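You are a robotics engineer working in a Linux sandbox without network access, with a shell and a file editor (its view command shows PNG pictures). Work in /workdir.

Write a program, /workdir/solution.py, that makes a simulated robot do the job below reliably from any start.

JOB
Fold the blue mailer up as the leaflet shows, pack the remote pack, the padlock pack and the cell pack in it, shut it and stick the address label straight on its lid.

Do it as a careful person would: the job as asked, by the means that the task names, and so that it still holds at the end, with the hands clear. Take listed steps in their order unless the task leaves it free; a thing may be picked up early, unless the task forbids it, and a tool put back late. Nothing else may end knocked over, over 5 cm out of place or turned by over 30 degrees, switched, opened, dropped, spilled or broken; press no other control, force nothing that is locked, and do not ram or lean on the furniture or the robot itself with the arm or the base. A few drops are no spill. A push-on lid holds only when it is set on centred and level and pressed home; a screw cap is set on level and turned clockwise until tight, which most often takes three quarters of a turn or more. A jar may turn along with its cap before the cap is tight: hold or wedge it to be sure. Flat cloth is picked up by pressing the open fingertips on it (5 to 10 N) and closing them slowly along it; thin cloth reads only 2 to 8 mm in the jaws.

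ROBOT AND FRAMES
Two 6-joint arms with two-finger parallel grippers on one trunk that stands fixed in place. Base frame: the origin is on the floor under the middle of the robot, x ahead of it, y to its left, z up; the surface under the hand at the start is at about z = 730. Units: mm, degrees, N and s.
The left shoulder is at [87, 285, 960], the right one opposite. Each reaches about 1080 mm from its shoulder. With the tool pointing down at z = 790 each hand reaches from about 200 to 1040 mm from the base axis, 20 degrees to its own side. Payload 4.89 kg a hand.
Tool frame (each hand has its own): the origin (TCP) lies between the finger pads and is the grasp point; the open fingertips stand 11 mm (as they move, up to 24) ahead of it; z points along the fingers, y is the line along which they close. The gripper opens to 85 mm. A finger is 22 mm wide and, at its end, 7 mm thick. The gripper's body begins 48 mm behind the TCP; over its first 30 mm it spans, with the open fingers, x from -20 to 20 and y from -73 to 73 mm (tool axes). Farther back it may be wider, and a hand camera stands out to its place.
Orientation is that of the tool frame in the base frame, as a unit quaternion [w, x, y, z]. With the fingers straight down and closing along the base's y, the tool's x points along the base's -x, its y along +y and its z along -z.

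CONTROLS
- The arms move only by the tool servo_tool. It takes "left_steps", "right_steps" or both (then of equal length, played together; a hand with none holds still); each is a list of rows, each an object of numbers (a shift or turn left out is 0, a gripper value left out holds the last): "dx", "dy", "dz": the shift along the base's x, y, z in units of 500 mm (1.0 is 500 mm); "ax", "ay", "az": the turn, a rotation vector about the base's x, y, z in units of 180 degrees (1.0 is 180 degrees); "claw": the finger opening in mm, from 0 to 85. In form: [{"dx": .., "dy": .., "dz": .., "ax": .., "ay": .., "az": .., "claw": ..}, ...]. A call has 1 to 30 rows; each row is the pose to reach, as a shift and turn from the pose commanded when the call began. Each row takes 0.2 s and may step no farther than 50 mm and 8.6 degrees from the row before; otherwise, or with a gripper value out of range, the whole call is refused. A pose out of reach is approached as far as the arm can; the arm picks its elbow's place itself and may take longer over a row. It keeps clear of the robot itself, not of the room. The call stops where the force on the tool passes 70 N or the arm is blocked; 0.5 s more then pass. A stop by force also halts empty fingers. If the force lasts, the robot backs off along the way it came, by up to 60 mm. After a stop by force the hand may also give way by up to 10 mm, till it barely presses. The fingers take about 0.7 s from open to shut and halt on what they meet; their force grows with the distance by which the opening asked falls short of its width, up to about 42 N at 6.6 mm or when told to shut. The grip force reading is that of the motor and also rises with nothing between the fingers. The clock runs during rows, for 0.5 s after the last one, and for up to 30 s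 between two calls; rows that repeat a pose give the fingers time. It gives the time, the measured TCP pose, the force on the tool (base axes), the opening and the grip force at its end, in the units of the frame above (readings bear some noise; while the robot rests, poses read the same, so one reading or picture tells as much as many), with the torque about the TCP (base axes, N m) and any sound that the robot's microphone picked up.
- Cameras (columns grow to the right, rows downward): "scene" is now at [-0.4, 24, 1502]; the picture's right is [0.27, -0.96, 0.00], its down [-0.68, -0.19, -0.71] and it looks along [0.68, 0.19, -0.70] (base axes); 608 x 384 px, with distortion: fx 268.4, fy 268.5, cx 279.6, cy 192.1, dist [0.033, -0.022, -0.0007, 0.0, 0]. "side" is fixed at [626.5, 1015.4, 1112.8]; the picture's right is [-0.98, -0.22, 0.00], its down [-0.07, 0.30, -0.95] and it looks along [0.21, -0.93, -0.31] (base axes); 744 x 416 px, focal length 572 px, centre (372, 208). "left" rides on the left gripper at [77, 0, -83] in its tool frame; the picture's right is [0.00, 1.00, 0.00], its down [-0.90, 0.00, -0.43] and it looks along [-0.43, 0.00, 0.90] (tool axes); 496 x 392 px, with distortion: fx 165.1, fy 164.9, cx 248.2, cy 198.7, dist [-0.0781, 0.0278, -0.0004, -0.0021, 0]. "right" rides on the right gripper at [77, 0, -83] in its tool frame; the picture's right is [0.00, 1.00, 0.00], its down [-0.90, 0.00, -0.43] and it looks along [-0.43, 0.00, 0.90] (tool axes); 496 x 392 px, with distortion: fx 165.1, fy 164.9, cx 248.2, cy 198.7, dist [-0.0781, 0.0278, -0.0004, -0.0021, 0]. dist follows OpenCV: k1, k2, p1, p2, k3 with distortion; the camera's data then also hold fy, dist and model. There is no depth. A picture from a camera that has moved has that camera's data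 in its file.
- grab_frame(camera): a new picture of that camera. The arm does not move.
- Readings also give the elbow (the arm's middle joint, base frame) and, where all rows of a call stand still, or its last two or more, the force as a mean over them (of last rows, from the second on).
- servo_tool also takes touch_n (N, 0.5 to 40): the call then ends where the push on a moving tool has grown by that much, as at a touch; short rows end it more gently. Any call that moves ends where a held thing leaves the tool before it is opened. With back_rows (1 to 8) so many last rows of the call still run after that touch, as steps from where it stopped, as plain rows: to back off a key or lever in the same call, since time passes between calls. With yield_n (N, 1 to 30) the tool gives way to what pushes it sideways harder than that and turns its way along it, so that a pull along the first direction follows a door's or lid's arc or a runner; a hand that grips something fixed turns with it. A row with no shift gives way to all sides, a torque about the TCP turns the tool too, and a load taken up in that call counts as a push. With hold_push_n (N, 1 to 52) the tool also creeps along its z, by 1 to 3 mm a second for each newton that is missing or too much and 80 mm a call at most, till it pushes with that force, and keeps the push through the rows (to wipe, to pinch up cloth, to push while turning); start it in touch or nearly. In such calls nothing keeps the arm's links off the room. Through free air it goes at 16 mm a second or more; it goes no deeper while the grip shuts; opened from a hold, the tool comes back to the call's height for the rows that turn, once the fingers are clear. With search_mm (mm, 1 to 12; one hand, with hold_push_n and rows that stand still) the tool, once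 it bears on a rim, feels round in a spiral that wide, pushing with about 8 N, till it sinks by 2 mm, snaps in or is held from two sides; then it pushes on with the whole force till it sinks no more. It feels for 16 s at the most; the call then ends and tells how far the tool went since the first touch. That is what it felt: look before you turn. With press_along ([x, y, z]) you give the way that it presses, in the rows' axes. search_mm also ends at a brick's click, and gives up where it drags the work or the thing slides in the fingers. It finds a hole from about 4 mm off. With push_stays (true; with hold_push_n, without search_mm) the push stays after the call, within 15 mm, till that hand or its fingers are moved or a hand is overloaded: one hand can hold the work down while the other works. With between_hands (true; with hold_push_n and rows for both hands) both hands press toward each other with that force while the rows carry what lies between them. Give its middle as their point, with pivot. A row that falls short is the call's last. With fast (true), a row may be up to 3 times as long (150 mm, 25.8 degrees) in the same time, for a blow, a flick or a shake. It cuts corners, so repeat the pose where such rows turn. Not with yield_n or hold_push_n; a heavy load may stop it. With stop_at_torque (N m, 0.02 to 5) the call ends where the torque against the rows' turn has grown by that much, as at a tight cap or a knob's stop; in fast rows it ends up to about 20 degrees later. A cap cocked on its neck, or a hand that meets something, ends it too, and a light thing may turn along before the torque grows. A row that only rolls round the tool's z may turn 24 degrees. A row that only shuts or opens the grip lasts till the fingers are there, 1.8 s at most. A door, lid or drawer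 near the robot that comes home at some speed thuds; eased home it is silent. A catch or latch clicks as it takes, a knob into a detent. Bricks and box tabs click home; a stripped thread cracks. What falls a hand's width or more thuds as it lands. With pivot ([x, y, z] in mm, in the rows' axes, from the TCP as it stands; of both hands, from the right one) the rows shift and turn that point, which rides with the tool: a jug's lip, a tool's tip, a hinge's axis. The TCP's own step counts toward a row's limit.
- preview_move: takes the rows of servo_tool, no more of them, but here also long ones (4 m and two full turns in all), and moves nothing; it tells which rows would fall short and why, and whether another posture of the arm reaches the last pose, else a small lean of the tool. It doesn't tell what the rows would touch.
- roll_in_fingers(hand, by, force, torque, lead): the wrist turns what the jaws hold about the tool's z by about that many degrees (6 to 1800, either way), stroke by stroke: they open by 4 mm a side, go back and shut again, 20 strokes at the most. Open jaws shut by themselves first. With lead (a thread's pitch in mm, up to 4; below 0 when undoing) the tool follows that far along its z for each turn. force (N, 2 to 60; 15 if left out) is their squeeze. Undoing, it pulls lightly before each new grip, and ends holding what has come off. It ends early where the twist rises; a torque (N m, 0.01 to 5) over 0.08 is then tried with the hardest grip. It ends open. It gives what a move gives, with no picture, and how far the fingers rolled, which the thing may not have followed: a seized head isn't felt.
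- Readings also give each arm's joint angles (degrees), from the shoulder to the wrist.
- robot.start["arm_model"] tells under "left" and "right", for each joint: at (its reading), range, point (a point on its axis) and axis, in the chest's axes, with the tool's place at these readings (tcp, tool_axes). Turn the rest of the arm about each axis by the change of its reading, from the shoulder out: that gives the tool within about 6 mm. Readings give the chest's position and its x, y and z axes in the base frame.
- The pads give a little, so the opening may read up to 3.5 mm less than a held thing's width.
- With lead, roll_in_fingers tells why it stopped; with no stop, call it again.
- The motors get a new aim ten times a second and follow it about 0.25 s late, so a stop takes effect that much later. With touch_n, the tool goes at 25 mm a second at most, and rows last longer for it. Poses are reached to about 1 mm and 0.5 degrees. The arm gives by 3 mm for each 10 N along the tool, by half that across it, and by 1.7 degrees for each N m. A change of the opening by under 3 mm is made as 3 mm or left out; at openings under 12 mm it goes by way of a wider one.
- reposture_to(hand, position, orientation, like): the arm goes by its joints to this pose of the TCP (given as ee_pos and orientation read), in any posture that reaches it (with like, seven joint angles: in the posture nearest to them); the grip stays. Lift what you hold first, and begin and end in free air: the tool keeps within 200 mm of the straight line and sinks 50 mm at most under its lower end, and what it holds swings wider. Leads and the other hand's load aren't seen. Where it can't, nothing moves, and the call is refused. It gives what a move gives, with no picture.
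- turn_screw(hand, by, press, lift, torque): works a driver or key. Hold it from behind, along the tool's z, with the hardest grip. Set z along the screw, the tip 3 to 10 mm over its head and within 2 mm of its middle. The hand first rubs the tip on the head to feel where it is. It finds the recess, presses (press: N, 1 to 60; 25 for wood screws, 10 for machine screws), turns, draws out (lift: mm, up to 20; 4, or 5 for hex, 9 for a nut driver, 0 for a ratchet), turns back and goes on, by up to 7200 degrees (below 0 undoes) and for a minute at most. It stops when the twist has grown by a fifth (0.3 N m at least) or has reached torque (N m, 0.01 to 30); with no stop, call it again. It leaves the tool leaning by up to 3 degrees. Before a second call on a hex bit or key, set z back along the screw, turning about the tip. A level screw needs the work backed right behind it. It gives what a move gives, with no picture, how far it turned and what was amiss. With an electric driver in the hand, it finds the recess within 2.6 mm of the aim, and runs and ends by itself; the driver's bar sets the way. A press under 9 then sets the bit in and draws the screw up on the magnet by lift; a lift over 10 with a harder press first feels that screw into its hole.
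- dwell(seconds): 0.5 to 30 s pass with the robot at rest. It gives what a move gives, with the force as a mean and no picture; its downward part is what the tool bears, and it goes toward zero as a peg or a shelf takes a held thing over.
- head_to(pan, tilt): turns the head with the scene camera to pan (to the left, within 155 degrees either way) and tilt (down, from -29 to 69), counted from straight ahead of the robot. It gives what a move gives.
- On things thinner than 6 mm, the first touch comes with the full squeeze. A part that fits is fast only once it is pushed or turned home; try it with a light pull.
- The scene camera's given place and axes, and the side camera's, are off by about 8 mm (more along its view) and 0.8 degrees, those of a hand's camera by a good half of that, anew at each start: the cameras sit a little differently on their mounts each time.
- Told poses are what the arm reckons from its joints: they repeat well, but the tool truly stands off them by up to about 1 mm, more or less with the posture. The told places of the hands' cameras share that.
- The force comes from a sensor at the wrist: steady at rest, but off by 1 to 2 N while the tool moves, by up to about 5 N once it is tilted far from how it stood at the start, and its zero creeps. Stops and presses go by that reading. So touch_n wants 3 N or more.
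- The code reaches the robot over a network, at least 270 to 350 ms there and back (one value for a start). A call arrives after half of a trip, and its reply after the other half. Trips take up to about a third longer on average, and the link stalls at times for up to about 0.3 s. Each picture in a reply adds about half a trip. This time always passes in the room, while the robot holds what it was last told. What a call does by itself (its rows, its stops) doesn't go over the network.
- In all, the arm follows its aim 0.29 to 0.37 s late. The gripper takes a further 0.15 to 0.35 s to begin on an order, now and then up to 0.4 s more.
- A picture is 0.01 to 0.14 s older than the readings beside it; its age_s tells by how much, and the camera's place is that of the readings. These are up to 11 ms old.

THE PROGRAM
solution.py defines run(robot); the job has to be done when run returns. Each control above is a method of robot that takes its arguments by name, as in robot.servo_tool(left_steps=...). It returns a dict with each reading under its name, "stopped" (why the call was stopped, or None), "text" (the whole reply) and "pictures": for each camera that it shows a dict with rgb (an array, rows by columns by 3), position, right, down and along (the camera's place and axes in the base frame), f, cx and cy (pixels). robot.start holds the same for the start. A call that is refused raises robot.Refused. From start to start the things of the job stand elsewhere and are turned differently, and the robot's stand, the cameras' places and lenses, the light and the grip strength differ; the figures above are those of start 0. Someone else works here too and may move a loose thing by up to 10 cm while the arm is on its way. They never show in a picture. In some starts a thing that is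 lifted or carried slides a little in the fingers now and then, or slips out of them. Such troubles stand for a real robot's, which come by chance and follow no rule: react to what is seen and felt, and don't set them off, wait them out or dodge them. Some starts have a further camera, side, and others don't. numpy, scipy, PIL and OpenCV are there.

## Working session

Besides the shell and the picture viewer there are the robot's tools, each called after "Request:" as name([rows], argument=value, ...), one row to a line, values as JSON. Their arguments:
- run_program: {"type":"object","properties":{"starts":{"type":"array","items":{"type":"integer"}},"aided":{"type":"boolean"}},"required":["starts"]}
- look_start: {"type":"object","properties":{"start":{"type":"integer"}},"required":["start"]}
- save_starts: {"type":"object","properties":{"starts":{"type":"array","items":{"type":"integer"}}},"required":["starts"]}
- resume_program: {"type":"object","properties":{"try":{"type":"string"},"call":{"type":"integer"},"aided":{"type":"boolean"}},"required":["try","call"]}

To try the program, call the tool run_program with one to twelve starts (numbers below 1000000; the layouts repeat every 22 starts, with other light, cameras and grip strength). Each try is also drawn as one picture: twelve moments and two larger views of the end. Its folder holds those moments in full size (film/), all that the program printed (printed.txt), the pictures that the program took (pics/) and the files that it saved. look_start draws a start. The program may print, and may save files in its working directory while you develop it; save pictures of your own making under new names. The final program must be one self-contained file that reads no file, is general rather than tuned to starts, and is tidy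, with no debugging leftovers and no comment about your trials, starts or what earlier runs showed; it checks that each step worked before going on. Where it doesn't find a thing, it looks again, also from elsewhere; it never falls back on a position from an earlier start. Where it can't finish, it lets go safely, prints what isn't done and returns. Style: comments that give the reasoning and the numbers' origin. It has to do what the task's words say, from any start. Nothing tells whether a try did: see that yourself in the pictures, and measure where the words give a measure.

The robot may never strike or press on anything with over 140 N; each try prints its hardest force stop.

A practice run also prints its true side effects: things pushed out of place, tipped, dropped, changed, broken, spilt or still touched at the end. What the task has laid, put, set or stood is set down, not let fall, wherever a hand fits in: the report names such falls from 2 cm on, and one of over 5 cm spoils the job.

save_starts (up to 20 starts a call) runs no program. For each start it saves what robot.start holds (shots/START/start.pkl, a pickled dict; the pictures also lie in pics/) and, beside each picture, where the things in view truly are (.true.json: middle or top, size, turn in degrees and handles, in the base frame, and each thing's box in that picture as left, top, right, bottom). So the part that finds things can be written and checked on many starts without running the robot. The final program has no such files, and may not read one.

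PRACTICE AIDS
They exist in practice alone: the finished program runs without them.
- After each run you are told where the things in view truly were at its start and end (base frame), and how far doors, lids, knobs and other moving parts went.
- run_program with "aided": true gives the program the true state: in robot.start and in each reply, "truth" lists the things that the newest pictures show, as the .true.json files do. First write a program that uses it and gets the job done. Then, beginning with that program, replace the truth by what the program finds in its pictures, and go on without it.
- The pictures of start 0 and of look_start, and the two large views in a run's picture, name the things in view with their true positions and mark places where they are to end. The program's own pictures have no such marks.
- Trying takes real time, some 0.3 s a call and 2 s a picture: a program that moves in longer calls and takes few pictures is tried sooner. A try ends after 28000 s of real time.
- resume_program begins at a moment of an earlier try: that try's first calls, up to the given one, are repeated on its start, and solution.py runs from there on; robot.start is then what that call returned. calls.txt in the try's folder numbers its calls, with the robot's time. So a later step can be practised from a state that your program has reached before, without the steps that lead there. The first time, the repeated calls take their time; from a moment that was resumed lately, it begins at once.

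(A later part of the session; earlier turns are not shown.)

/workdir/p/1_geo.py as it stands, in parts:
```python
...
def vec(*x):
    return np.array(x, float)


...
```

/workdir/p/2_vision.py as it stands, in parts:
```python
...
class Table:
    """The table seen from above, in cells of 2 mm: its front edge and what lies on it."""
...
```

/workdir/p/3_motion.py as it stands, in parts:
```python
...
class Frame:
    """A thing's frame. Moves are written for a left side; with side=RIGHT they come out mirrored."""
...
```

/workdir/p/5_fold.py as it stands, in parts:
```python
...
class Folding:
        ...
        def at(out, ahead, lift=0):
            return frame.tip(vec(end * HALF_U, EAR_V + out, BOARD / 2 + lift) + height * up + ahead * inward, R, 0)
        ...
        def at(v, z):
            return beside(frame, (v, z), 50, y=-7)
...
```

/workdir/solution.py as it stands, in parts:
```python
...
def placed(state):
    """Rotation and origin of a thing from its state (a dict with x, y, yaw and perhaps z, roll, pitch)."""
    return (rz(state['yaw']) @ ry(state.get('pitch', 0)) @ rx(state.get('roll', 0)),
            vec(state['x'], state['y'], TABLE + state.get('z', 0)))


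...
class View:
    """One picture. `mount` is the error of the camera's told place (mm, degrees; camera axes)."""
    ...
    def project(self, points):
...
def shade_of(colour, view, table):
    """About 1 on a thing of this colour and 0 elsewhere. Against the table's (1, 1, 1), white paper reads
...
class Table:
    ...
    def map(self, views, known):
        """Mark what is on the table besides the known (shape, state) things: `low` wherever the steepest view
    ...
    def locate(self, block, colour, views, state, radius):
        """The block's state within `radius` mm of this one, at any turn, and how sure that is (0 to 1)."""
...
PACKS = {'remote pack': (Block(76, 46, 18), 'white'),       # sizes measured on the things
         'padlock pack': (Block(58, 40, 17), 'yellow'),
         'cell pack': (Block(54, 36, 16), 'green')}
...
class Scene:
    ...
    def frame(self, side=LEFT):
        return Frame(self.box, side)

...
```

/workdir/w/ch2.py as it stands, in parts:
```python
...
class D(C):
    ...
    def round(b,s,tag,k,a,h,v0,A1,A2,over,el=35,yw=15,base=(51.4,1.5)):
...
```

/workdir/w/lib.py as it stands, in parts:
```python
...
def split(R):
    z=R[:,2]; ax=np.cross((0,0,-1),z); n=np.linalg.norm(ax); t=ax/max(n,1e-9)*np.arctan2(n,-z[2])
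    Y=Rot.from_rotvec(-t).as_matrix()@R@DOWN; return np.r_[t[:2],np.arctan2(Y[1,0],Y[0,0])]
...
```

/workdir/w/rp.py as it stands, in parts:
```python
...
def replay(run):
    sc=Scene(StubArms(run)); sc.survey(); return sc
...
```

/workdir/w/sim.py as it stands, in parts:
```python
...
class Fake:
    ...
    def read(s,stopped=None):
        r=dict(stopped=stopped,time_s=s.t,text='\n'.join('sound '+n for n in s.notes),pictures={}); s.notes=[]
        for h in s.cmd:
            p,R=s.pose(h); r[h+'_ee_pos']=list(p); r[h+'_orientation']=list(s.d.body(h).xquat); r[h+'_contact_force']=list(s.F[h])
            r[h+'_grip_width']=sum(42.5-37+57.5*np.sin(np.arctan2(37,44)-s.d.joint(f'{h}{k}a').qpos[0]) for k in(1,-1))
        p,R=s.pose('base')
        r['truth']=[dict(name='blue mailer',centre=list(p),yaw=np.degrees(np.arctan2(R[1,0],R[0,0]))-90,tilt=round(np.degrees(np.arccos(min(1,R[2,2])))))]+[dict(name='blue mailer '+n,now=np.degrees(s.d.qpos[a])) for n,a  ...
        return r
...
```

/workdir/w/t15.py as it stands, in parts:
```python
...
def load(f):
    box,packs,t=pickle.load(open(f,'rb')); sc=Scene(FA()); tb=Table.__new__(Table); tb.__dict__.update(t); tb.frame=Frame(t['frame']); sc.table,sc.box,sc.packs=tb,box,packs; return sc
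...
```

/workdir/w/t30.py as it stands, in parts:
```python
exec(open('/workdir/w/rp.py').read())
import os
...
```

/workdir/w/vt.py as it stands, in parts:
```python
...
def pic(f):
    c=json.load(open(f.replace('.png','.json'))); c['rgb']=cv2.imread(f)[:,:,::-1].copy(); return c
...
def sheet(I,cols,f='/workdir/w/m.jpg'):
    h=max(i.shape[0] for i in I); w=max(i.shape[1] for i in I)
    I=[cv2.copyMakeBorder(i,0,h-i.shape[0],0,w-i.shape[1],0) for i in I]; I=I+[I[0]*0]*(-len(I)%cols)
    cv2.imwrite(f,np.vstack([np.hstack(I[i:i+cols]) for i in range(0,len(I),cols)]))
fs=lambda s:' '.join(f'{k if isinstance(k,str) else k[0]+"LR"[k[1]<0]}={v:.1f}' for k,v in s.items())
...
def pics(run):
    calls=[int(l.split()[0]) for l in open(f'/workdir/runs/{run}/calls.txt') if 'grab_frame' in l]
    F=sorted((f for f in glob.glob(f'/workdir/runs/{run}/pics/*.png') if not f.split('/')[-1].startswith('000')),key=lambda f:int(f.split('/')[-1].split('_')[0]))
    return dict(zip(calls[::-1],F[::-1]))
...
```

```bash
cd /workdir
python3 - <<'E'
exec(open('/workdir/w/vt.py').read())
P=pics('083_start194'); print([(n,f.split('/')[-1][:-4]) for n,f in sorted(P.items()) if n>250][:60])
E
sed -n '/^PACKS/,/^[A-Z]/p' solution.py | head -8; sed -n '/    def locate(self/,/    def map(self/p' solution.py; sed -n '/    def see(self/,/    def [a-z_]*(self/p' solution.py
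```

```text
[(252, '294_left'), (254, '296_left'), (257, '300_right'), (264, '307_left'), (271, '315_right'), (277, '321_right'), (283, '327_right'), (286, '330_left'), (289, '334_right'), (292, '337_right'), (295, '340_right'), (298, '343_right'), (301, '346_right'), (303, '348_right'), (305, '351_right'), (307, '353_right'), (309, '355_right'), (311, '357_right'), (317, '363_left'), (320, '366_right'), (323, '369_right'), (326, '373_right'), (329, '376_right'), (332, '379_right'), (334, '381_right'), (336, '383_right'), (338, '385_right'), (341, '389_right'), (344, '392_right'), (347, '395_right'), (350, '398_right'), (353, '401_right'), (355, '403_right'), (357, '405_right'), (359, '408_right'), (362, '411_right'), (365, '414_right'), (368, '417_right'), (371, '420_right'), (374, '423_right'), (376, '425_right'), (378, '427_right'), (380, '429_right'), (383, '433_right'), (386, '436_right'), (389, '439_right'), (392, '442_right'), (395, '445_right'), (397, '447_right'), (399, '449_right'), (401, '451_right'), (403, '454_right'), (405, '456_right'), (411, '462_left'), (414, '465_right'), (417, '468_right'), (420, '471_right'), (423, '474_right'), (426, '478_right'), (428, '480_right')]
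PACKS = {'remote pack': (Block(76, 46, 18), 'white'),       # sizes measured on the things
         'padlock pack': (Block(58, 40, 17), 'yellow'),
         'cell pack': (Block(54, 36, 16), 'green')}
LABEL = Block(44, 89, 0)
    def locate(self, block, colour, views, state, radius):
        """The block's state within `radius` mm of this one, at any turn, and how sure that is (0 to 1)."""
        middle = placed(state)[1]
        views = [view for view in views if np.isfinite(view.at(view.bright, middle))]
        views = sorted(views, key=lambda view: np.linalg.norm(view.told[0] - middle))[:3]
        if not views:
            return state, 0.0
        # Closing by 10 mm fills in the print and the barcode sticker and leaves the outline as it is.
        shades = [cv2.morphologyEx(shade_of(colour, view, self), cv2.MORPH_CLOSE,
                                   disc(1 + 10 * view.focal[0] / ((middle - view.told[0]) @ view.told[1][:, 2])))
                  for view in views]
        state, _ = search(block, state, views, shades, radius, range(-90, 90, 10))
        # Glare pales a colour, so take the thing's own level as 1.
        shades = [shade / np.float32(np.clip(np.percentile(np.r_[shade[view.mask(block.faces(state)) > 0], 0], 60),
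                                             .5, 1.5)) for view, shade in zip(views, shades)]
        # The sides may be too dark to show their colour, so the top alone is tried as well.
        length, width, height = block.size
        lifted = state.get('z', 0)
        tries = [fit(shape, {**state, 'z': z}, views, shades, dict(x=15, y=15, yaw=15), reaches=(5, 3, 2, 2), dim=0)
                 for shape, z in ((block, lifted), (Block(length, width, 0), lifted + height))]
        state, share = max(tries, key=lambda t: t[1])
        return {**state, 'z': lifted, 'yaw': wrap(state['yaw'], 180)}, share


PACKS = {'remote pack': (Block(76, 46, 18), 'white'),       # sizes measured on the things
         'padlock pack': (Block(58, 40, 17), 'yellow'),
         'cell pack': (Block(54, 36, 16), 'green')}
LABEL = Block(44, 89, 0)
FEEDER = 76.0       # height at which the feeder offers the label


# ---------------------------------------------------------------- moving

def tip_ahead(opening):
    """How far the fingertips' ends stand ahead of the TCP: they swing on a 57.5 mm link, from 11 mm when
    open to 24 mm when shut."""
    return np.sqrt(57.5 ** 2 - (opening / 2 - 5.5) ** 2) - 33


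class Frame:
    """A thing's frame. Moves are written for a left side; with side=RIGHT they come out mirrored."""

    def __init__(self, state, side=LEFT):
        self.R, self.p = placed(state)
        self.flip = np.eye(3) if side == LEFT else MIRROR

    def tip(self, place, R, opening, at=(0, 0, 0)):
        """The pose (TCP, orientation, opening) that puts the point `at` at this place; `at` counts in
        tool axes from the middle between the fingertips' ends."""
        R = self.R @ self.flip @ R @ self.flip
        at = self.flip @ vec(*at) + vec(0, 0, tip_ahead(opening))
        return self.p + self.R @ self.flip @ vec(*place) - R @ at, R, opening

    def local(self, points):
        return (points - self.p) @ self.R @ self.flip

    def state(self, u, v, yaw=0):
        """The state of a thing that lies at this place in the frame."""
        x, y, _ = self.p + self.R @ self.flip @ vec(u, v, 0)
        return dict(x=x, y=y, yaw=bearing(self.R[:, 0]) + yaw)


ROOM = Frame(dict(x=0, y=0, yaw=0))     # base axes, with heights counted from the table


def apart(a, b):
    """How far two states differ, in mm at 100 mm from their middle."""
    return np.hypot(a['x'] - b['x'], a['y'] - b['y']) + 100 * abs(np.radians(wrap(a['yaw'] - b['yaw'])))


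def sliding(a, b, n=6, share=1.0):
    """n states along a straight slide from a on, for this share of the way to b."""
    return [{**a, **{k: a[k] + (b[k] - a[k]) * f for k in ('x', 'y', 'yaw')}} for f in np.linspace(0, share, n)]


def span(first, last, pitch):
    """Even steps from first to last, both included, at most `pitch` apart."""
    return np.linspace(first, last, int(np.ceil(abs(last - first) / pitch)) + 1)


def hand_points(pose):
    """Points on the outside of a hand: fingers, their links, the body and the camera."""
    p, R, opening = pose
    half, ends = opening / 2, tip_ahead(opening)
    edge = ((11, half + 7, ends), (11, half + 7, ends - 18), (14, half + 31, ends - 37), (14, 63 + half / 4, -65),
            (30, 30, -80), (35, 35, -180))
    edge = np.vstack([np.linspace(a, b, 4) for a, b in zip(edge, edge[1:])])
    camera = list(product((55, 80, 103), (-21, 0, 21), (-75, -100)))
    return np.vstack([edge * (k, j, 1) for k, j in product((1, -1), (1, 0, -1))] + [camera]) @ R.T + p


def lean_and_turn(R):
    """An orientation as a lean from straight down and a turn about the fingers. Going evenly in these
    keeps the hand from sagging between two poses and its last joint from winding up."""
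    axis = np.cross((0, 0, -1), R[:, 2])
    lean = axis / max(np.linalg.norm(axis), 1e-9) * np.arctan2(np.linalg.norm(axis), -R[2, 2])
    rest = Rotation.from_rotvec(-lean).as_matrix() @ R @ DOWN
    return np.r_[lean[:2], np.arctan2(rest[1, 0], rest[0, 0])]


def orientation(e):
    return Rotation.from_rotvec((e[0], e[1], 0)).as_matrix() @ rz(np.degrees(e[2])) @ DOWN


def angle_between(Ra, Rb):
    return np.degrees(np.arccos(np.clip((np.trace(Ra @ Rb.T) - 1) / 2, -1, 1)))


def between(a, b, n):
    """n poses that lead from pose a to pose b."""
    ea, eb = lean_and_turn(a[1]), lean_and_turn(b[1])
    return [(a[0] + (b[0] - a[0]) * f, orientation(ea + (eb - ea) * f), b[2]) for f in np.arange(1, n + 1) / n]


def rows_needed(a, b, step, turn):
    way = [a] + between(a, b, 8)
    angle = 8 * max(angle_between(p[1], q[1]) for p, q in zip(way, way[1:]))
    return int(max(1, np.ceil(np.linalg.norm(b[0] - a[0]) / step), np.ceil(angle / turn)))


def as_row(pose, origin):
    shift = (pose[0] - origin[0]) / 500
    turn = Rotation.from_matrix(pose[1] @ origin[1].T).as_rotvec() / np.pi
    return dict(zip(('dx', 'dy', 'dz', 'ax', 'ay', 'az', 'claw'), map(float, (*shift, *turn, pose[2]))))


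class Arms:
    """The two hands, moved through absolute poses."""

    def __init__(self, robot):
        self.robot, self.reply, self.clicks = robot, robot.start, 0
        self.aim = {hand: (*self.measured(hand), float(np.clip(self.width(hand), 0, 85))) for hand in NAME}
        self.mounts = {'left': np.zeros(6), 'right': np.zeros(6), 'scene': np.zeros(6)}

    def measured(self, hand):
        w, x, y, z = self.reply[NAME[hand] + '_orientation']
        return vec(*self.reply[NAME[hand] + '_ee_pos']), Rotation.from_quat([x, y, z, w]).as_matrix()

    def width(self, hand):
        return self.reply[NAME[hand] + '_grip_width']

    def force(self, hand):
        return vec(*self.reply[NAME[hand] + '_contact_force'])

    def tip(self, hand):
        p, R = self.measured(hand)
        return p + R[:, 2] * tip_ahead(np.clip(self.width(hand), 0, 85))

    def note(self, reply):
        self.reply = reply
        self.clicks += 'click' in reply['text']

    def resync(self, hands):
        for hand in hands:
            self.aim[hand] = (*self.measured(hand), self.aim[hand][2])

    def move(self, hand, way, other=None, step=45, turn=8, wait=0, loaded=False, **options):
        """Lead a hand through a pose or a list of poses, and the other hand with it if given. A row lasts
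        0.2 s and goes at most `step` mm and `turn` degrees; the last pose is held for `wait` more rows.
        Returns whether an asked-for touch ended the move."""
        ways = {h: [w] if isinstance(w, tuple) else list(w) for h, w in ((hand, way), (-hand, other)) if w}
        rows = {h: [self.aim[h]] for h in ways}
        for k in range(max(map(len, ways.values()))):
            goal = {h: w[min(k, len(w) - 1)] for h, w in ways.items()}
            n = max(rows_needed(rows[h][-1], goal[h], step, turn) for h in ways)
            for h in ways:
                rows[h] += between(rows[h][-1], goal[h], n)
        rows = {h: r[1:] + r[-1:] * wait for h, r in rows.items()}
        while rows[hand]:
            steps = {NAME[h] + '_steps': [as_row(pose, self.aim[h]) for pose in r[:30]] for h, r in rows.items()}
            self.note(self.robot.servo_tool(**steps, **options))
            done, stopped = len(rows[hand][:30]), self.reply['stopped']
            if stopped:
                done = min(done, int((re.findall(r'row (\d+)', stopped) or [done])[0]))
            for h in rows:
                self.aim[h] = rows[h][done - 1]
            if 'out of reach' in self.reply['text']:
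                self.resync(NAME if stopped else rows)
                raise Trouble('a pose was out of reach')
            if 'hold_push_n' in options:
                self.resync(rows)
            if not stopped:
                rows = {h: r[done:] for h, r in rows.items()}
                continue
            self.resync(NAME)       # a stop puts both hands' aims where they stand
            if 'left the tool' not in stopped:
                if 'touch_n' in options:
                    return True
                raise Trouble(stopped)
            if loaded:
                raise Trouble(f'something slipped out of the {NAME[hand]} hand')
            # Board that bends away between the jaws also counts as having left them; the steps judge that
            # by the opening and by eye. So go on, from where the hands are.
            rows = {h: between(self.aim[h], r[done - 1], 2) + r[done:] for h, r in rows.items()}
        return False

    def reaches(self, hand, poses):
        """Whether the hand could go through these poses, turning to the first the way that `move` would."""
        rows = [as_row(pose, self.aim[hand]) for pose in between(self.aim[hand], poses[0], 3) + poses[1:]]
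        return 'fall short' not in self.robot.preview_move(**{NAME[hand] + '_steps': rows})['text']

    def lift_off(self, hand, pose):
        """End a press. The arm gave under it, so only in free air does it show where the robot aims the hand."""
        self.move(hand, pose, wait=2)
        self.resync([hand])

    def grip(self, hand, opening, wait=2):
        """Change only the opening."""
        self.move(hand, (*self.aim[hand][:2], opening), wait=wait)

    def dwell(self, seconds):
        self.note(self.robot.dwell(seconds=seconds))

    def view(self, hand):
        camera = NAME.get(hand, 'scene')
        return View(camera, self.robot.grab_frame(camera=camera)['pictures'][camera], self.mounts[camera])


# ---------------------------------------------------------------- the scene

REST = {LEFT: ROOM.tip((620, 480, 260), DOWN, 85), RIGHT: ROOM.tip((580, -450, 260), DOWN, 85)}


def standby(frame, rise=0):
    """A hand's place beside and above the mailer, with all of it in view. It is well in front of the front wall:
    seen edge-on, that wall's brown cut edge would pass for the outline."""
    return frame.tip((-55 - rise / 3, 185 + rise / 2, 205 + rise), rx(-35) @ ry(-20) @ DOWN, 85)


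def in_front(frame, rise=0):
    """A closer view of the shut mailer, square to its front and its lid."""
    return frame.tip((-10, 10, 145 + rise), ry(-12) @ DOWN, 85)


class Scene:
    """What is known of the table and the things on it, and the looks that keep it up to date."""

    def __init__(self, arms):
        self.arms = arms
        self.table = self.box = self.home = None    # home: where the mailer is worked on
        self.packs = {}                             # the states of those that lie on the table

    def frame(self, side=LEFT):
        return Frame(self.box, side)

    def view_from(self, hand, pose):
        self.arms.move(hand, pose)
        return self.arms.view(hand)

    def survey(self):
        """Find the blank, the table's edge, the packs and all else that lies about."""
        arms = self.arms
        arms.move(RIGHT, REST[RIGHT])
        self.find_blank()
        # Seen with the hand turned three ways, the blank tells how each camera sits on its mount.
        blank = Frame({**self.box, 'yaw': 0})
        left = [self.view_from(LEFT, blank.tip((*(45 * heading(turn) + (30, 0)), height), rz(turn) @ DOWN, 85))
                for turn, height in ((-70, 230), (0, 160), (70, 230))]
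        far_left = self.view_from(LEFT, ROOM.tip((780, 450, 260), ry(-15) @ DOWN, 85))
        arms.move(LEFT, REST[LEFT])
        right = [self.view_from(RIGHT, ROOM.tip(place, rx(12) @ rz(turn) @ DOWN, 85))
                 for place, turn in (((760, 40, 220), 70), ((780, 20, 200), 0), ((760, 40, 220), -70))]
        views, free = left + right, dict(x=20, y=20, yaw=10)
        shades = [blueness(view) for view in views]
        self.box, _ = fit(MAILER, self.box, views, shades, free, reaches=(12, 8))
        self.box, share = fit(MAILER, self.box, views, shades, free, [arms.mounts['left'], arms.mounts['right']],
                              reaches=(8, 5, 4, 3, 2, 2))
        if share < .7:
            raise Trouble('the pictures of the blank disagree')
        views += [far_left] + self.views_of_packs()
        self.table = Table(views, self.box)
        for name in PACKS:
            self.find_pack(name, views)
        self.table.map(views, [(MAILER, self.box)] + [(PACKS[name][0], state) for name, state in self.packs.items()])

    def find_blank(self):
        arms = self.arms
        pictures = arms.robot.start['pictures']
        views = [View(camera, pictures[camera], arms.mounts[camera]) for camera in ('scene', 'left')]
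        for x, y in ((760, 230), (760, 230), (760, 0), (760, 430)):      # what both hands reach, then beside it
            views = views or [self.view_from(LEFT, ROOM.tip((x - 60, y, 300), DOWN, 85))]
< truncated lines 288-1175 >
...f park(self, name):
        scene = self.scene
        grasp, lift, place = self.plan_parking(name)
        self.travel(-grasp.hand, REST[-grasp.hand])
        if not self.seen_from_above(grasp):
            return
        with self.picked(grasp, lift, grasp.squared(scene.packs[name])):
            self.carry(grasp, [grasp.pose(place, grasp.shut, z) for z in (lift, 12)])
            if not self.set_down(grasp, place):
                raise Trouble(f'the {name} came down on something')
        scene.packs[name], self.parked[name] = place, (grasp.hand, place)
        self.travel(grasp.hand, REST[grasp.hand])

    def is_awkward(self, name):
        """Whether a pack lies in the blank's way (by more than a 7 mm corner), or could not be fetched once the lid
        is up. Where the right hand has parked it, it is neither."""
        scene, state = self.scene, self.scene.packs[name]
        return self.parked_by(name) != RIGHT and ((scene.table.under(PACKS[name][0], state) & self.taken).sum() > 12
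                                                  or not self.packing_grasp(name, state, scene.home, 6))

    def make_room(self):
        scene = self.scene
        if not scene.home:
            self.choose_home()
        for _ in range(10):
            awkward = list(filter(self.is_awkward, PACKS))
            if not awkward:
                break
            self.park(min(awkward, key=lambda name: scene.packs[name]['x']))
        else:
            raise Trouble('the packs could not be cleared out of the way')
        for hand in NAME:
            self.travel(hand, REST[hand])

    def seen_inside(self, name, v, radius=24):
        """A pack's place (u, v) in the mailer, looked for near v; None if it doesn't show there.
        The mailer is measured in the same picture, so that the camera's own error drops out."""
        scene = self.scene
        view = scene.view_from(RIGHT, scene.frame().tip((5, v / 2 - 15, 110), rx(8) @ ry(-TILT) @ DOWN, 85))
        box, share = scene.measure(scene.box, view, blueness(view), ())
        if share > .4:
            scene.box = box
        state, sure = scene.table.locate(*PACKS[name], [view], {**scene.frame().state(5, v), 'z': BOARD}, radius)
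        u, v, _ = scene.frame().local(placed(state)[1])
        return (u, v) if sure > .3 and abs(u) < 35 and abs(v) < 72 else None

    def put_in(self, name):
        arms, scene = self.arms, self.scene
        for _ in range(5):
            grasp = self.packing_grasp(name, scene.packs[name], scene.box, 2)
            if not grasp:
                self.park(name)
            elif self.seen_from_above(grasp):
                break
        else:
            raise Trouble(f'the {name} could not be taken')
        with self.picked(grasp, LOW, grasp.facing(scene.frame().state(5, -185))):
            self.carry(grasp, self.route(grasp, scene.packs[name], scene.box)[1:])
            scene.look(LEFT)
            gate, berth = ({**grasp.facing(scene.frame().state(5, v)), 'z': BOARD} for v in (-165, BERTHS[name][0]))
            self.begun.add(name)
            self.carry(grasp, [grasp.pose(s, grasp.shut, HIGH - BOARD) for s in (gate, berth)])
            if not self.set_down(grasp, berth, narrow=len(scene.packs) == 1):
                raise Trouble(f'the {name} caught on the way into the mailer')
        arms.move(RIGHT, grasp.pose(berth, grasp.width + 7, 80))

    def push_across(self, name, place):
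        """Push a pack on to its berth with the shut fingers. The light mailer slides along by up to half of the
        way, so it takes a look after each push. Returns the place where the pack was last seen."""
        arms, goal = self.arms, BERTHS[name][1]
        way = np.sign(goal)
        reach = way * (PACKS[name][0].size[1] / 2 + 12.5)   # a finger's thickness at the height of a pack's top

        def finger(v, z):       # leaning, its tapered back meets the pack 4 degrees askew; the turn makes that good
            return self.scene.frame().tip((np.clip(place[0], -5, 8), v, z), rz(4 * way) @ ry(-TILT) @ DOWN, 0)
        for _ in range(5):
            if not place or way * (goal - place[1]) < 2:
                break
            start = place[1] - reach - 4 * way
            if abs(start) > 45:     # the fingers' links would meet the wall
                break
            arms.move(RIGHT, [finger(start, 90), finger(start, 40)], wait=3)
            arms.move(RIGHT, finger(start, 10), step=10)
            arms.move(RIGHT, finger(goal - reach, 10), step=5, wait=1)
            arms.move(RIGHT, [finger(goal - 1.3 * reach, 10), finger(goal - 1.3 * reach, 90)])
            place = self.seen_inside(name, goal, 50)
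        return place

    def step_aside(self):
        self.arms.move(RIGHT, self.scene.frame().tip((5, -170, 130), ry(-TILT) @ DOWN, 85))

    def stow(self, name):
        first, last = BERTHS[name]
        self.folded = True
        self.folding.bring_home()
        place = None
        if name in self.begun:      # it may have slipped out over the mailer, or caught on an earlier pack
            self.step_aside()
            place = self.seen_inside(name, 0, 75)
            for other in BERTHS:
                if not place and other not in self.scene.packs:
                    self.push_across(other, self.seen_inside(other, BERTHS[other][1]))
            self.step_aside()
        if not place:
            self.put_in(name)
            place = self.seen_inside(name, first)
        if last != first:
            place = self.push_across(name, place)
        if not place:
            raise Trouble(f'the {name} does not show in the mailer')
        self.step_aside()
        del self.scene.packs[name]


# ---------------------------------------------------------------- labelling

DEPTH = 10      # how far the label's near edge goes in between the fingers
CORNER = 36     # how far left of its middle they hold it: it peels only from an end, and a finger is 22 mm wide
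PITCH = 35      # their slope while they hold it; any flatter and their links would meet the lid
TOP = WALL + BOARD      # the shut lid's upper face


class Sloping:
    """The label in the hand, in a sloping plane through this point; its state counts within that plane."""

    def __init__(self, R, p):
        self.R, self.p = R, p

    def faces(self, state):
        return [(face, self.R @ R, self.p + self.R @ (p - (0, 0, TABLE))) for face, R, p in LABEL.faces(state)]


class Labelling:
    """The leaflet's step 8: the label goes in the middle of the lid, its long side across."""

    def __init__(self, scene):
        self.scene, self.arms = scene, scene.arms
        self.begun = False

    @staticmethod
    def grip(frame, u, z, opening=0):
        return frame.tip((u, CORNER, z), ry(PITCH - 90) @ ACROSS, opening)

    def find(self):
        """The label's state on its feeder, from a search of the table and a close look."""
        scene = self.scene
        for place in ((780, 450, 260), (720, 540, 280), (800, 330, 300)):
            view = scene.view_from(LEFT, ROOM.tip(place, ry(-15) @ DOWN, 85))
            state, sure = scene.table.find(LABEL, 'white', [view], FEEDER)
            for _ in range(3 * (sure > .4)):
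                view = scene.view_from(LEFT, Frame(state).tip((-30, 0, 64), ry(-20) @ DOWN, 85))
                before, (state, sure) = state, scene.table.locate(LABEL, 'white', [view], state, 100)
                if sure < .5:
                    break
                if apart(state, before) < 20:
                    return state
        raise Trouble('the address label was not found')

    def take(self):
        """Pinch a corner of the edge that overhangs the feeder, and peel the label off upward."""
        arms, frame, u = self.arms, Frame(self.find()), DEPTH - LABEL.size[0] / 2
        arms.move(LEFT, [self.grip(frame, *p, 30) for p in ((-70, 54), (-55, 16), (-40, 4))])
        arms.move(LEFT, self.grip(frame, u, .5, 30), step=10, wait=3)
        unloaded = arms.force(LEFT)[2]
        arms.move(LEFT, self.grip(frame, u, .5), wait=5)
        arms.move(LEFT, self.grip(frame, u, 9), step=4, wait=3, loaded=True)
        if arms.force(LEFT)[2] < unloaded - 5:      # half of the feeder's weight is about 11 N
            arms.move(LEFT, self.grip(frame, u, .5), step=3, wait=1)
            raise Trouble('the label clings to its feeder')
        arms.move(LEFT, self.grip(frame, u, 54), step=6, loaded=True)

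    def hold_over(self, frame, u, z):
        """Hold the label over the lid and measure with the right camera how it sits in the fingers. Returns the
        function that gives the hand's poses, corrected for that."""
        scene, slope = self.scene, frame.R @ ry(PITCH)

        def middle(u, z):
            return frame.p + frame.R @ (u, 0, z) + slope[:, 0] * (LABEL.size[0] / 2 - DEPTH)
        self.arms.move(LEFT, [self.grip(frame, u, z + 30), self.grip(frame, u, z)], step=20, wait=1, loaded=True)
        shape = Sloping(slope, middle(u, z))
        for place in ((55, -10, TOP + 90), (40, 15, TOP + 80)):
            view = scene.view_from(RIGHT, scene.frame(RIGHT).tip(place, rx(-20) @ ACROSS, 85))
            shade = shade_of('white', view, scene.table)
            shade = cv2.morphologyEx(shade, cv2.MORPH_CLOSE, disc(7))       # fills in the print
            seat, share = max((fit(shape, dict(x=0, y=y, yaw=yaw), [view], [shade], dict(x=10, y=15, yaw=15),
                                   reaches=(12, 8, 5, 3, 2, 2), dim=0) for y in (0, -12, 12) for yaw in (0, -15, 15)),
                              key=lambda t: t[1])
            if share > .45:
                break
        else:
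            raise Trouble('the label does not show in the left hand')
        undo = slope @ rz(-seat['yaw']) @ slope.T

        def corrected(u, z, opening=0):
            p, R, _ = self.grip(frame, u, z, opening)
            return middle(u, z) + undo @ (p - middle(u, z) - slope @ (seat['x'], seat['y'], 0)), undo @ R, opening
        return corrected

    def on_lid(self):
        """How the label lies on the lid (u, v, turn), or None if it isn't there."""
        scene = self.scene
        view = scene.look(RIGHT, station=in_front)
        frame = scene.frame()
        state, sure = scene.table.locate(LABEL, 'white', [view], {**frame.state(0, 0), 'z': TOP}, 40)
        return (*frame.local(placed(state)[1])[:2], wrap(state['yaw'] - scene.box['yaw'], 180)) if sure > .5 else None

    def transfer(self, push):
        """Set the label's far edge on the lid, pin it there with the right hand, and draw the left hand off it;
        it clings to the open fingers. They shut again at once, in case it has come along."""
        # Held by a corner, the label droops and lands 3 mm to the left and most of a degree clockwise of its aim.
        arms, frame, free = self.arms, Frame(self.scene.frame().state(0, -3, .7)), LABEL.size[0] - DEPTH
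        arms.move(RIGHT, standby(self.scene.frame(RIGHT)))
        # The fingers' ends when the far edge touches; the lid's middle is 2 mm behind the bottom's.
        u, z = 2 + LABEL.size[0] / 2 - free * cosd(PITCH), TOP + free * sind(PITCH)
        grip = self.hold_over(frame, u, z + 15)

        def pin(v, z):      # in line with the left fingers, so that their pull doesn't turn the label
            return frame.tip((18, CORNER + v, TOP + z), rx(25) @ ry(10) @ rz(90) @ DOWN, 0, (-11, 0, 0))
        arms.move(RIGHT, pin(-90, 70))
        arms.move(LEFT, grip(u, z + 15), wait=1, loaded=True)
        arms.move(LEFT, grip(u, z), step=5, wait=1, loaded=True)
        # Going lower swings the label down about its far edge, and leaves room for the lower finger to open.
        u, z = u - 3, TOP + 12
        arms.move(LEFT, grip(u, z), step=3, wait=1)
        arms.move(RIGHT, [pin(0, 25), pin(0, 6)], wait=2)
        arms.move(RIGHT, pin(0, 6), wait=5, hold_push_n=push, push_stays=True)
        arms.move(LEFT, grip(u, z, 13), wait=4)
        arms.move(LEFT, [grip(u - back, z, 13) for back in (8, 16, 40)], step=4)
        arms.move(LEFT, grip(u - 40, z), wait=3)
        arms.move(LEFT, [grip(u - 46, z + 50), (*standby(frame)[:2], 0)])
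        arms.lift_off(RIGHT, pin(0, 40))

    def lay(self):
        self.arms.move(LEFT, REST[LEFT])
        if self.begun and self.on_lid():
            return
        self.take()
        self.begun = True
        self.scene.look(RIGHT, station=in_front)
        for push in (8, 12, 12):    # the label clings with about as much as a 4 N pin holds
            self.transfer(push)
            if self.on_lid():
                return
        raise Trouble('the label does not lie on the lid')

    def press(self):
        """Dab the label down in its middle and toward its corners, with a press that the lid bears."""
        arms, lying = self.arms, self.on_lid()
        if not lying:
            raise Trouble('the label does not lie on the lid')
        frame = Frame(self.scene.frame().state(*lying))
        for u, v in ((0, 0), (10, -32), (-10, -32), (-10, 32), (10, 32)):
            def dab(z):
                return frame.tip((u, v, TOP + z), ry(-5) @ rx(10) @ DOWN, 0)
            arms.move(RIGHT, dab(20), wait=3)
            arms.move(RIGHT, dab(5), step=8)
            arms.move(RIGHT, dab(5), wait=6, hold_push_n=7)
            arms.lift_off(RIGHT, dab(20))
        u, v, turn = self.on_lid() or lying
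        print(f'The label lies {np.hypot(u - 2, v):.0f} mm from the middle of the lid, turned by {turn:.0f} degrees.')


# ---------------------------------------------------------------- the job

def plan(scene, folding, packing, labelling):
    return [('find the things', scene.survey),
            ('clear the work place', packing.make_room),
            ('raise the back and front walls', folding.raise_ends),
            ('fold the right side', folding.fold_right),
            ('fold the left side', folding.fold_left),
            *[(f'pack the {name}', lambda name=name: packing.stow(name)) for name in PACKS],
            ('fold the tuck and the wings', folding.fold_flaps),
            ('shut the lid', folding.shut_lid),
            ('lay the label on the lid', labelling.lay),
            ('press the label down', labelling.press)]


def run(robot):
    scene = Scene(Arms(robot))
    folding = Folding(scene)
    steps = plan(scene, folding, Packing(scene, folding), Labelling(scene))
    for k, (what, step) in enumerate(steps):
        # Each step begins by looking at how things stand, so after a mishap it can simply be begun again.
        # The tries leave room for each of the three packs to slip twice.
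        for _ in range(8):
            try:
                step()
                break
            except (Trouble, robot.Refused) as trouble:
                print(f'Could not {what}: {trouble}.')
                scene.let_go()
        else:
            print('Not done:', '; '.join(what for what, _ in steps[k:]))
            return
    scene.let_go()
    print('The mailer is folded, packed, shut and labelled.')
```

View /workdir/runs/083_start194/film.png

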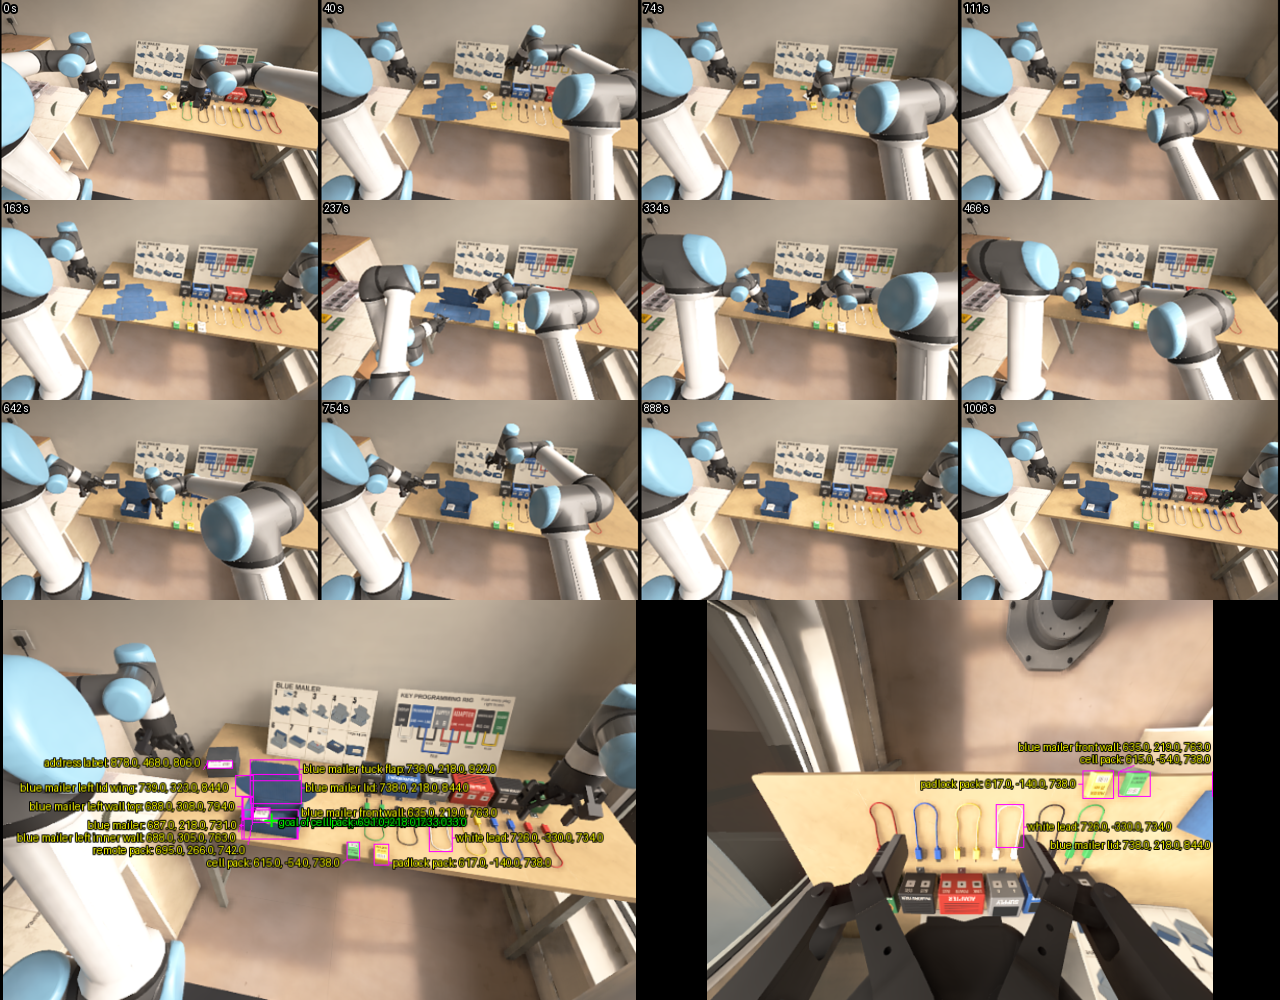

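```bash
cd /workdir && sed -n '/    def seen_from_above(self/,/^    def \|^    @/p' solution.py | head -40; sed -n '/    def find(self, block/,/    def locate/p' solution.py | head -30
cat > w/t34.py <<'E'
exec(open('/workdir/w/rp.py').read())
run='083_start194'; sc=replay(run); tb=sc.table; P=pics(run); I=[]
pickle.dump((sc.arms.mounts,{**tb.__dict__,'frame':dict(x=tb.frame.p[0],y=tb.frame.p[1],yaw=tb.yaw)}),open('/workdir/w/tb194.pk','wb'))
st=dict(x=617,y=-140,yaw=90)
for n in (323,326,329,332,334,336,338,341):
    v=View('right',pic(P[n]),sc.arms.mounts['right']); c=v.project(placed(st)[1]+(0,0,17))
    got,sure=tb.locate(*PACKS['padlock pack'],[v],st,40); print(n,v.told[0].round(),fs(got),round(sure,2))
    if n in(326,329,332,336):
        sh=shade_of('yellow',v,tb); a=cv2.getRectSubPix(np.uint8(v.rgb)[:,:,::-1].copy(),(130,100),tuple(map(float,c))); b=cv2.getRectSubPix(np.uint8(np.clip(sh,0,1.5)*170),(130,100),tuple(map(float,c)))
        I.append(cv2.resize(np.vstack([a,cv2.cvtColor(b,cv2.COLOR_GRAY2BGR)]),None,fx=3,fy=3,interpolation=cv2.INTER_NEAREST))
sheet(I,4)
E
python3 w/t34.py
```

```text
    def seen_from_above(self, grasp):
        """Hover over a pack and measure it again. Returns whether it lay where it was thought to."""
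        scene, name, hand = self.scene, grasp.name, grasp.hand
        before = scene.packs[name]
        hover = grasp.approach(grasp.squared(before))[0]
        # Glare may hide a pack from one side, so there are other sides to look from.
        others = [ROOM.tip((before['x'] - 30, before['y'], 130), ry(-20) @ rz(turn) @ DOWN, 85)
                  for turn in (0, 70, -70)]
        for pose in [hover] + others:
            if pose is hover or self.arms.reaches(hand, [pose]):
                self.travel(hand, pose)
                view = self.arms.view(hand)
                state, sure = max((scene.table.locate(*PACKS[name], [view], before, radius) for radius in (24, 120)),
                                  key=lambda t: t[1])
                if sure > .55:
                    scene.packs[name] = {**state, 'yaw': before['yaw'] + wrap(state['yaw'] - before['yaw'], 180)}
                    if apart(scene.packs[name], before) < 12:
                        if pose is not hover:
                            self.travel(hand, hover)
                        return True
                    break
        else:
            self.travel(hand, REST[hand])
            scene.find_pack(name)
        self.bumped.clear()     # what the fingers met before tells nothing about the new place
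        return False

    def travel(self, hand, pose):
    def find(self, block, colour, views, lifted=0):
        """Where on the whole table a block of this colour lies: its state and how sure that is (0 to 1)."""
        values = self.from_above([np.minimum(shade_of(colour, view, self), 1) for view in views], views,
                                 lifted + block.size[2])
        top = np.nansum(values, axis=0) / np.maximum(np.isfinite(values).sum(axis=0), 1.5)
        # Blobs of about a pack's size; cables and plugs are too thin and the leaflet is too wide.
        blobs = cv2.GaussianBlur(top, (0, 0), 13 / self.CELL) - cv2.GaussianBlur(top, (0, 0), 45 / self.CELL)
        tries = []
        while len(tries) < 8 and not any(sure > .75 for _, sure in tries):
            spot = self.cells[np.unravel_index(np.argmax(blobs), blobs.shape)]
            blobs[np.linalg.norm(self.cells - spot, axis=2) < 45] = -1
            tries.append(self.locate(block, colour, views, dict(x=spot[0], y=spot[1], z=lifted, yaw=0), 21))
        return max(tries, key=lambda t: t[1])

    def locate(self, block, colour, views, state, radius):
323 [ 482. -139.  922.] x=607.3 y=-138.3 yaw=-1.0 z=0.0 0.45
326 [ 529. -212.  940.] x=607.9 y=-154.2 yaw=-77.1 z=0.0 0.41
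329 [529. -66. 939.] x=612.7 y=-133.5 yaw=-0.1 z=0.0 0.48
332 [ 792.  -57. 1030.] x=617.0 y=-140.0 yaw=90.0 0.0
334 [ 642. -220. 1054.] x=618.3 y=-98.6 yaw=-3.2 z=0.0 0.4
336 [ 792. -136. 1030.] x=617.0 y=-140.0 yaw=90.0 0.0
338 [ 643. -300. 1054.] x=616.6 y=-139.7 yaw=-0.9 z=0.0 0.73
341 [615. 144. 890.] x=617.0 y=-140.0 yaw=90.0 0.0
```

View /workdir/w/m.jpg

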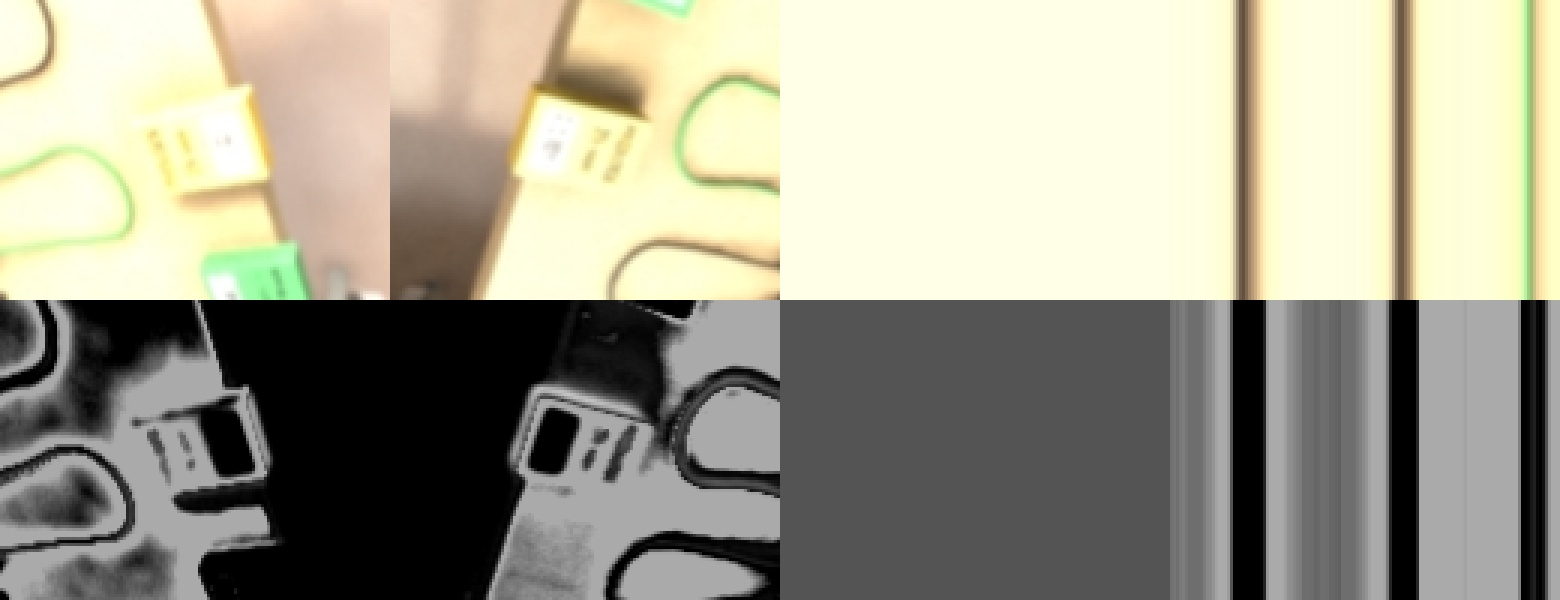

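```bash
cd /workdir && cat > w/t35.py <<'E'
exec(open('/workdir/w/vt.py').read())
run='083_start194'; M,t=pickle.load(open('/workdir/w/tb194.pk','rb')); tb=Table.__new__(Table); tb.__dict__.update(t); tb.frame=Frame(t['frame']); P=pics(run); I=[]
st=dict(x=617,y=-140,yaw=0); B=PACKS['padlock pack'][0]
for n in (320,323,326,329,334,338):
    v=View('right',pic(P[n]),M['right']); c=v.project(placed(st)[1]+(0,0,17))
    got,sure=max((tb.locate(B,'yellow',[v],st,r) for r in (24,120)),key=lambda t:t[1])
    px=lambda x,y,z:v.at(v.rgb,vec(617+x,-140+y,730+z)[None])[0].round()
    print(n,v.told[0].round(),fs(got),round(sure,2),'pack',px(0,16,17),px(0,-16,17),px(26,0,17),'table',px(10,-45,0),px(50,0,0),px(10,48,0))
    a=cv2.getRectSubPix(np.uint8(v.rgb)[:,:,::-1].copy(),(90,80),tuple(map(float,c)))
    b=np.uint8(np.clip((a[...,0].astype(float)-130)*2,0,255)); s=cv2.getRectSubPix(np.uint8(np.clip(shade_of('yellow',v,tb),0,1.5)*170),(90,80),tuple(map(float,c)))
    I.append(cv2.resize(np.vstack([a,cv2.cvtColor(b,cv2.COLOR_GRAY2BGR),cv2.cvtColor(s,cv2.COLOR_GRAY2BGR)]),None,fx=2.6,fy=2.6,interpolation=cv2.INTER_CUBIC))
sheet(I,6)
E
python3 w/t35.py; cat w/v8.py | head -30; ls runs/*/see*.pk | wc -l
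```

```text
320 [ 510. -139.  890.] x=609.0 y=-146.0 yaw=-88.7 z=0.0 0.42 pack [255. 255. 186.] [255. 255. 218.] [255. 255. 205.] table [255. 255. 229.] [255. 255. 202.] [255. 240. 171.]
323 [ 482. -139.  922.] x=607.3 y=-138.3 yaw=-1.0 z=0.0 0.45 pack [255. 255. 197.] [255. 255. 216.] [255. 255. 191.] table [254. 254. 219.] [254. 251. 186.] [255. 239. 173.]
326 [ 529. -212.  940.] x=608.1 y=-154.0 yaw=-77.3 z=0.0 0.39 pack [255. 255. 206.] [254. 254. 225.] [255. 255. 211.] table [254. 254. 232.] [255. 255. 208.] [255. 255. 187.]
329 [529. -66. 939.] x=609.1 y=-147.0 yaw=-88.2 z=0.0 0.41 pack [255. 255. 200.] [255. 255. 209.] [254. 254. 198.] table [255. 255. 216.] [255. 247. 190.] [254. 232. 170.]
334 [ 642. -220. 1054.] x=618.1 y=-98.2 yaw=-2.4 z=0.0 0.4 pack [255. 255. 213.] [254. 255. 235.] [255. 255. 208.] table [255. 255. 248.] [255. 255. 216.] [255. 253. 185.]
338 [ 643. -300. 1054.] x=616.6 y=-139.7 yaw=-0.9 z=0.0 0.73 pack [255. 255. 167.] [255. 255. 189.] [255. 255. 171.] table [255. 255. 203.] [255. 237. 176.] [253. 222. 158.]
exec(open('/workdir/w/vt.py').read())
from multiprocessing import Pool
def one(r):
    out=[r]
    for n,(v,st,loose,tr) in sorted(looks(r).items()):
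        if not tr or 'back' not in st: continue
        if 0<abs(st.get('lid',0))<12: st['lid']=0
        if st.get('lid',0)<-10: st['lid']=-22
        if st['back']<95 and tuple(loose)==('back','lid'): loose=('back',)
        if apart(st,tr)>25: st.update({k:tr[k]+2 for k in('x','y','yaw')})
        g,sh=Scene.measure(st,v,blueness(v),loose)
        e=np.array([g['x']-tr['x'],g['y']-tr['y'],g['yaw']-tr['yaw']])
        d=[(k,g[k],tr.get(k,-99)) for k in loose if abs(g[k]-tr.get(k,-99))>6]
        ALL=np.abs(e).max()>1.8 or sh<.5 or d
        out.append(f"{n}:{sh:.2f}"+(" (%.1f,%.1f,%.1f)"%tuple(e)+''.join(f" {k if isinstance(k,str) else k[0]}={a:.0f}/{b:.0f}" for k,a,b in d) if ALL else ''))
    return ' | '.join(out)
with Pool(4) as p: print('\n'.join(p.map(one,sys.argv[1:])))
791
```

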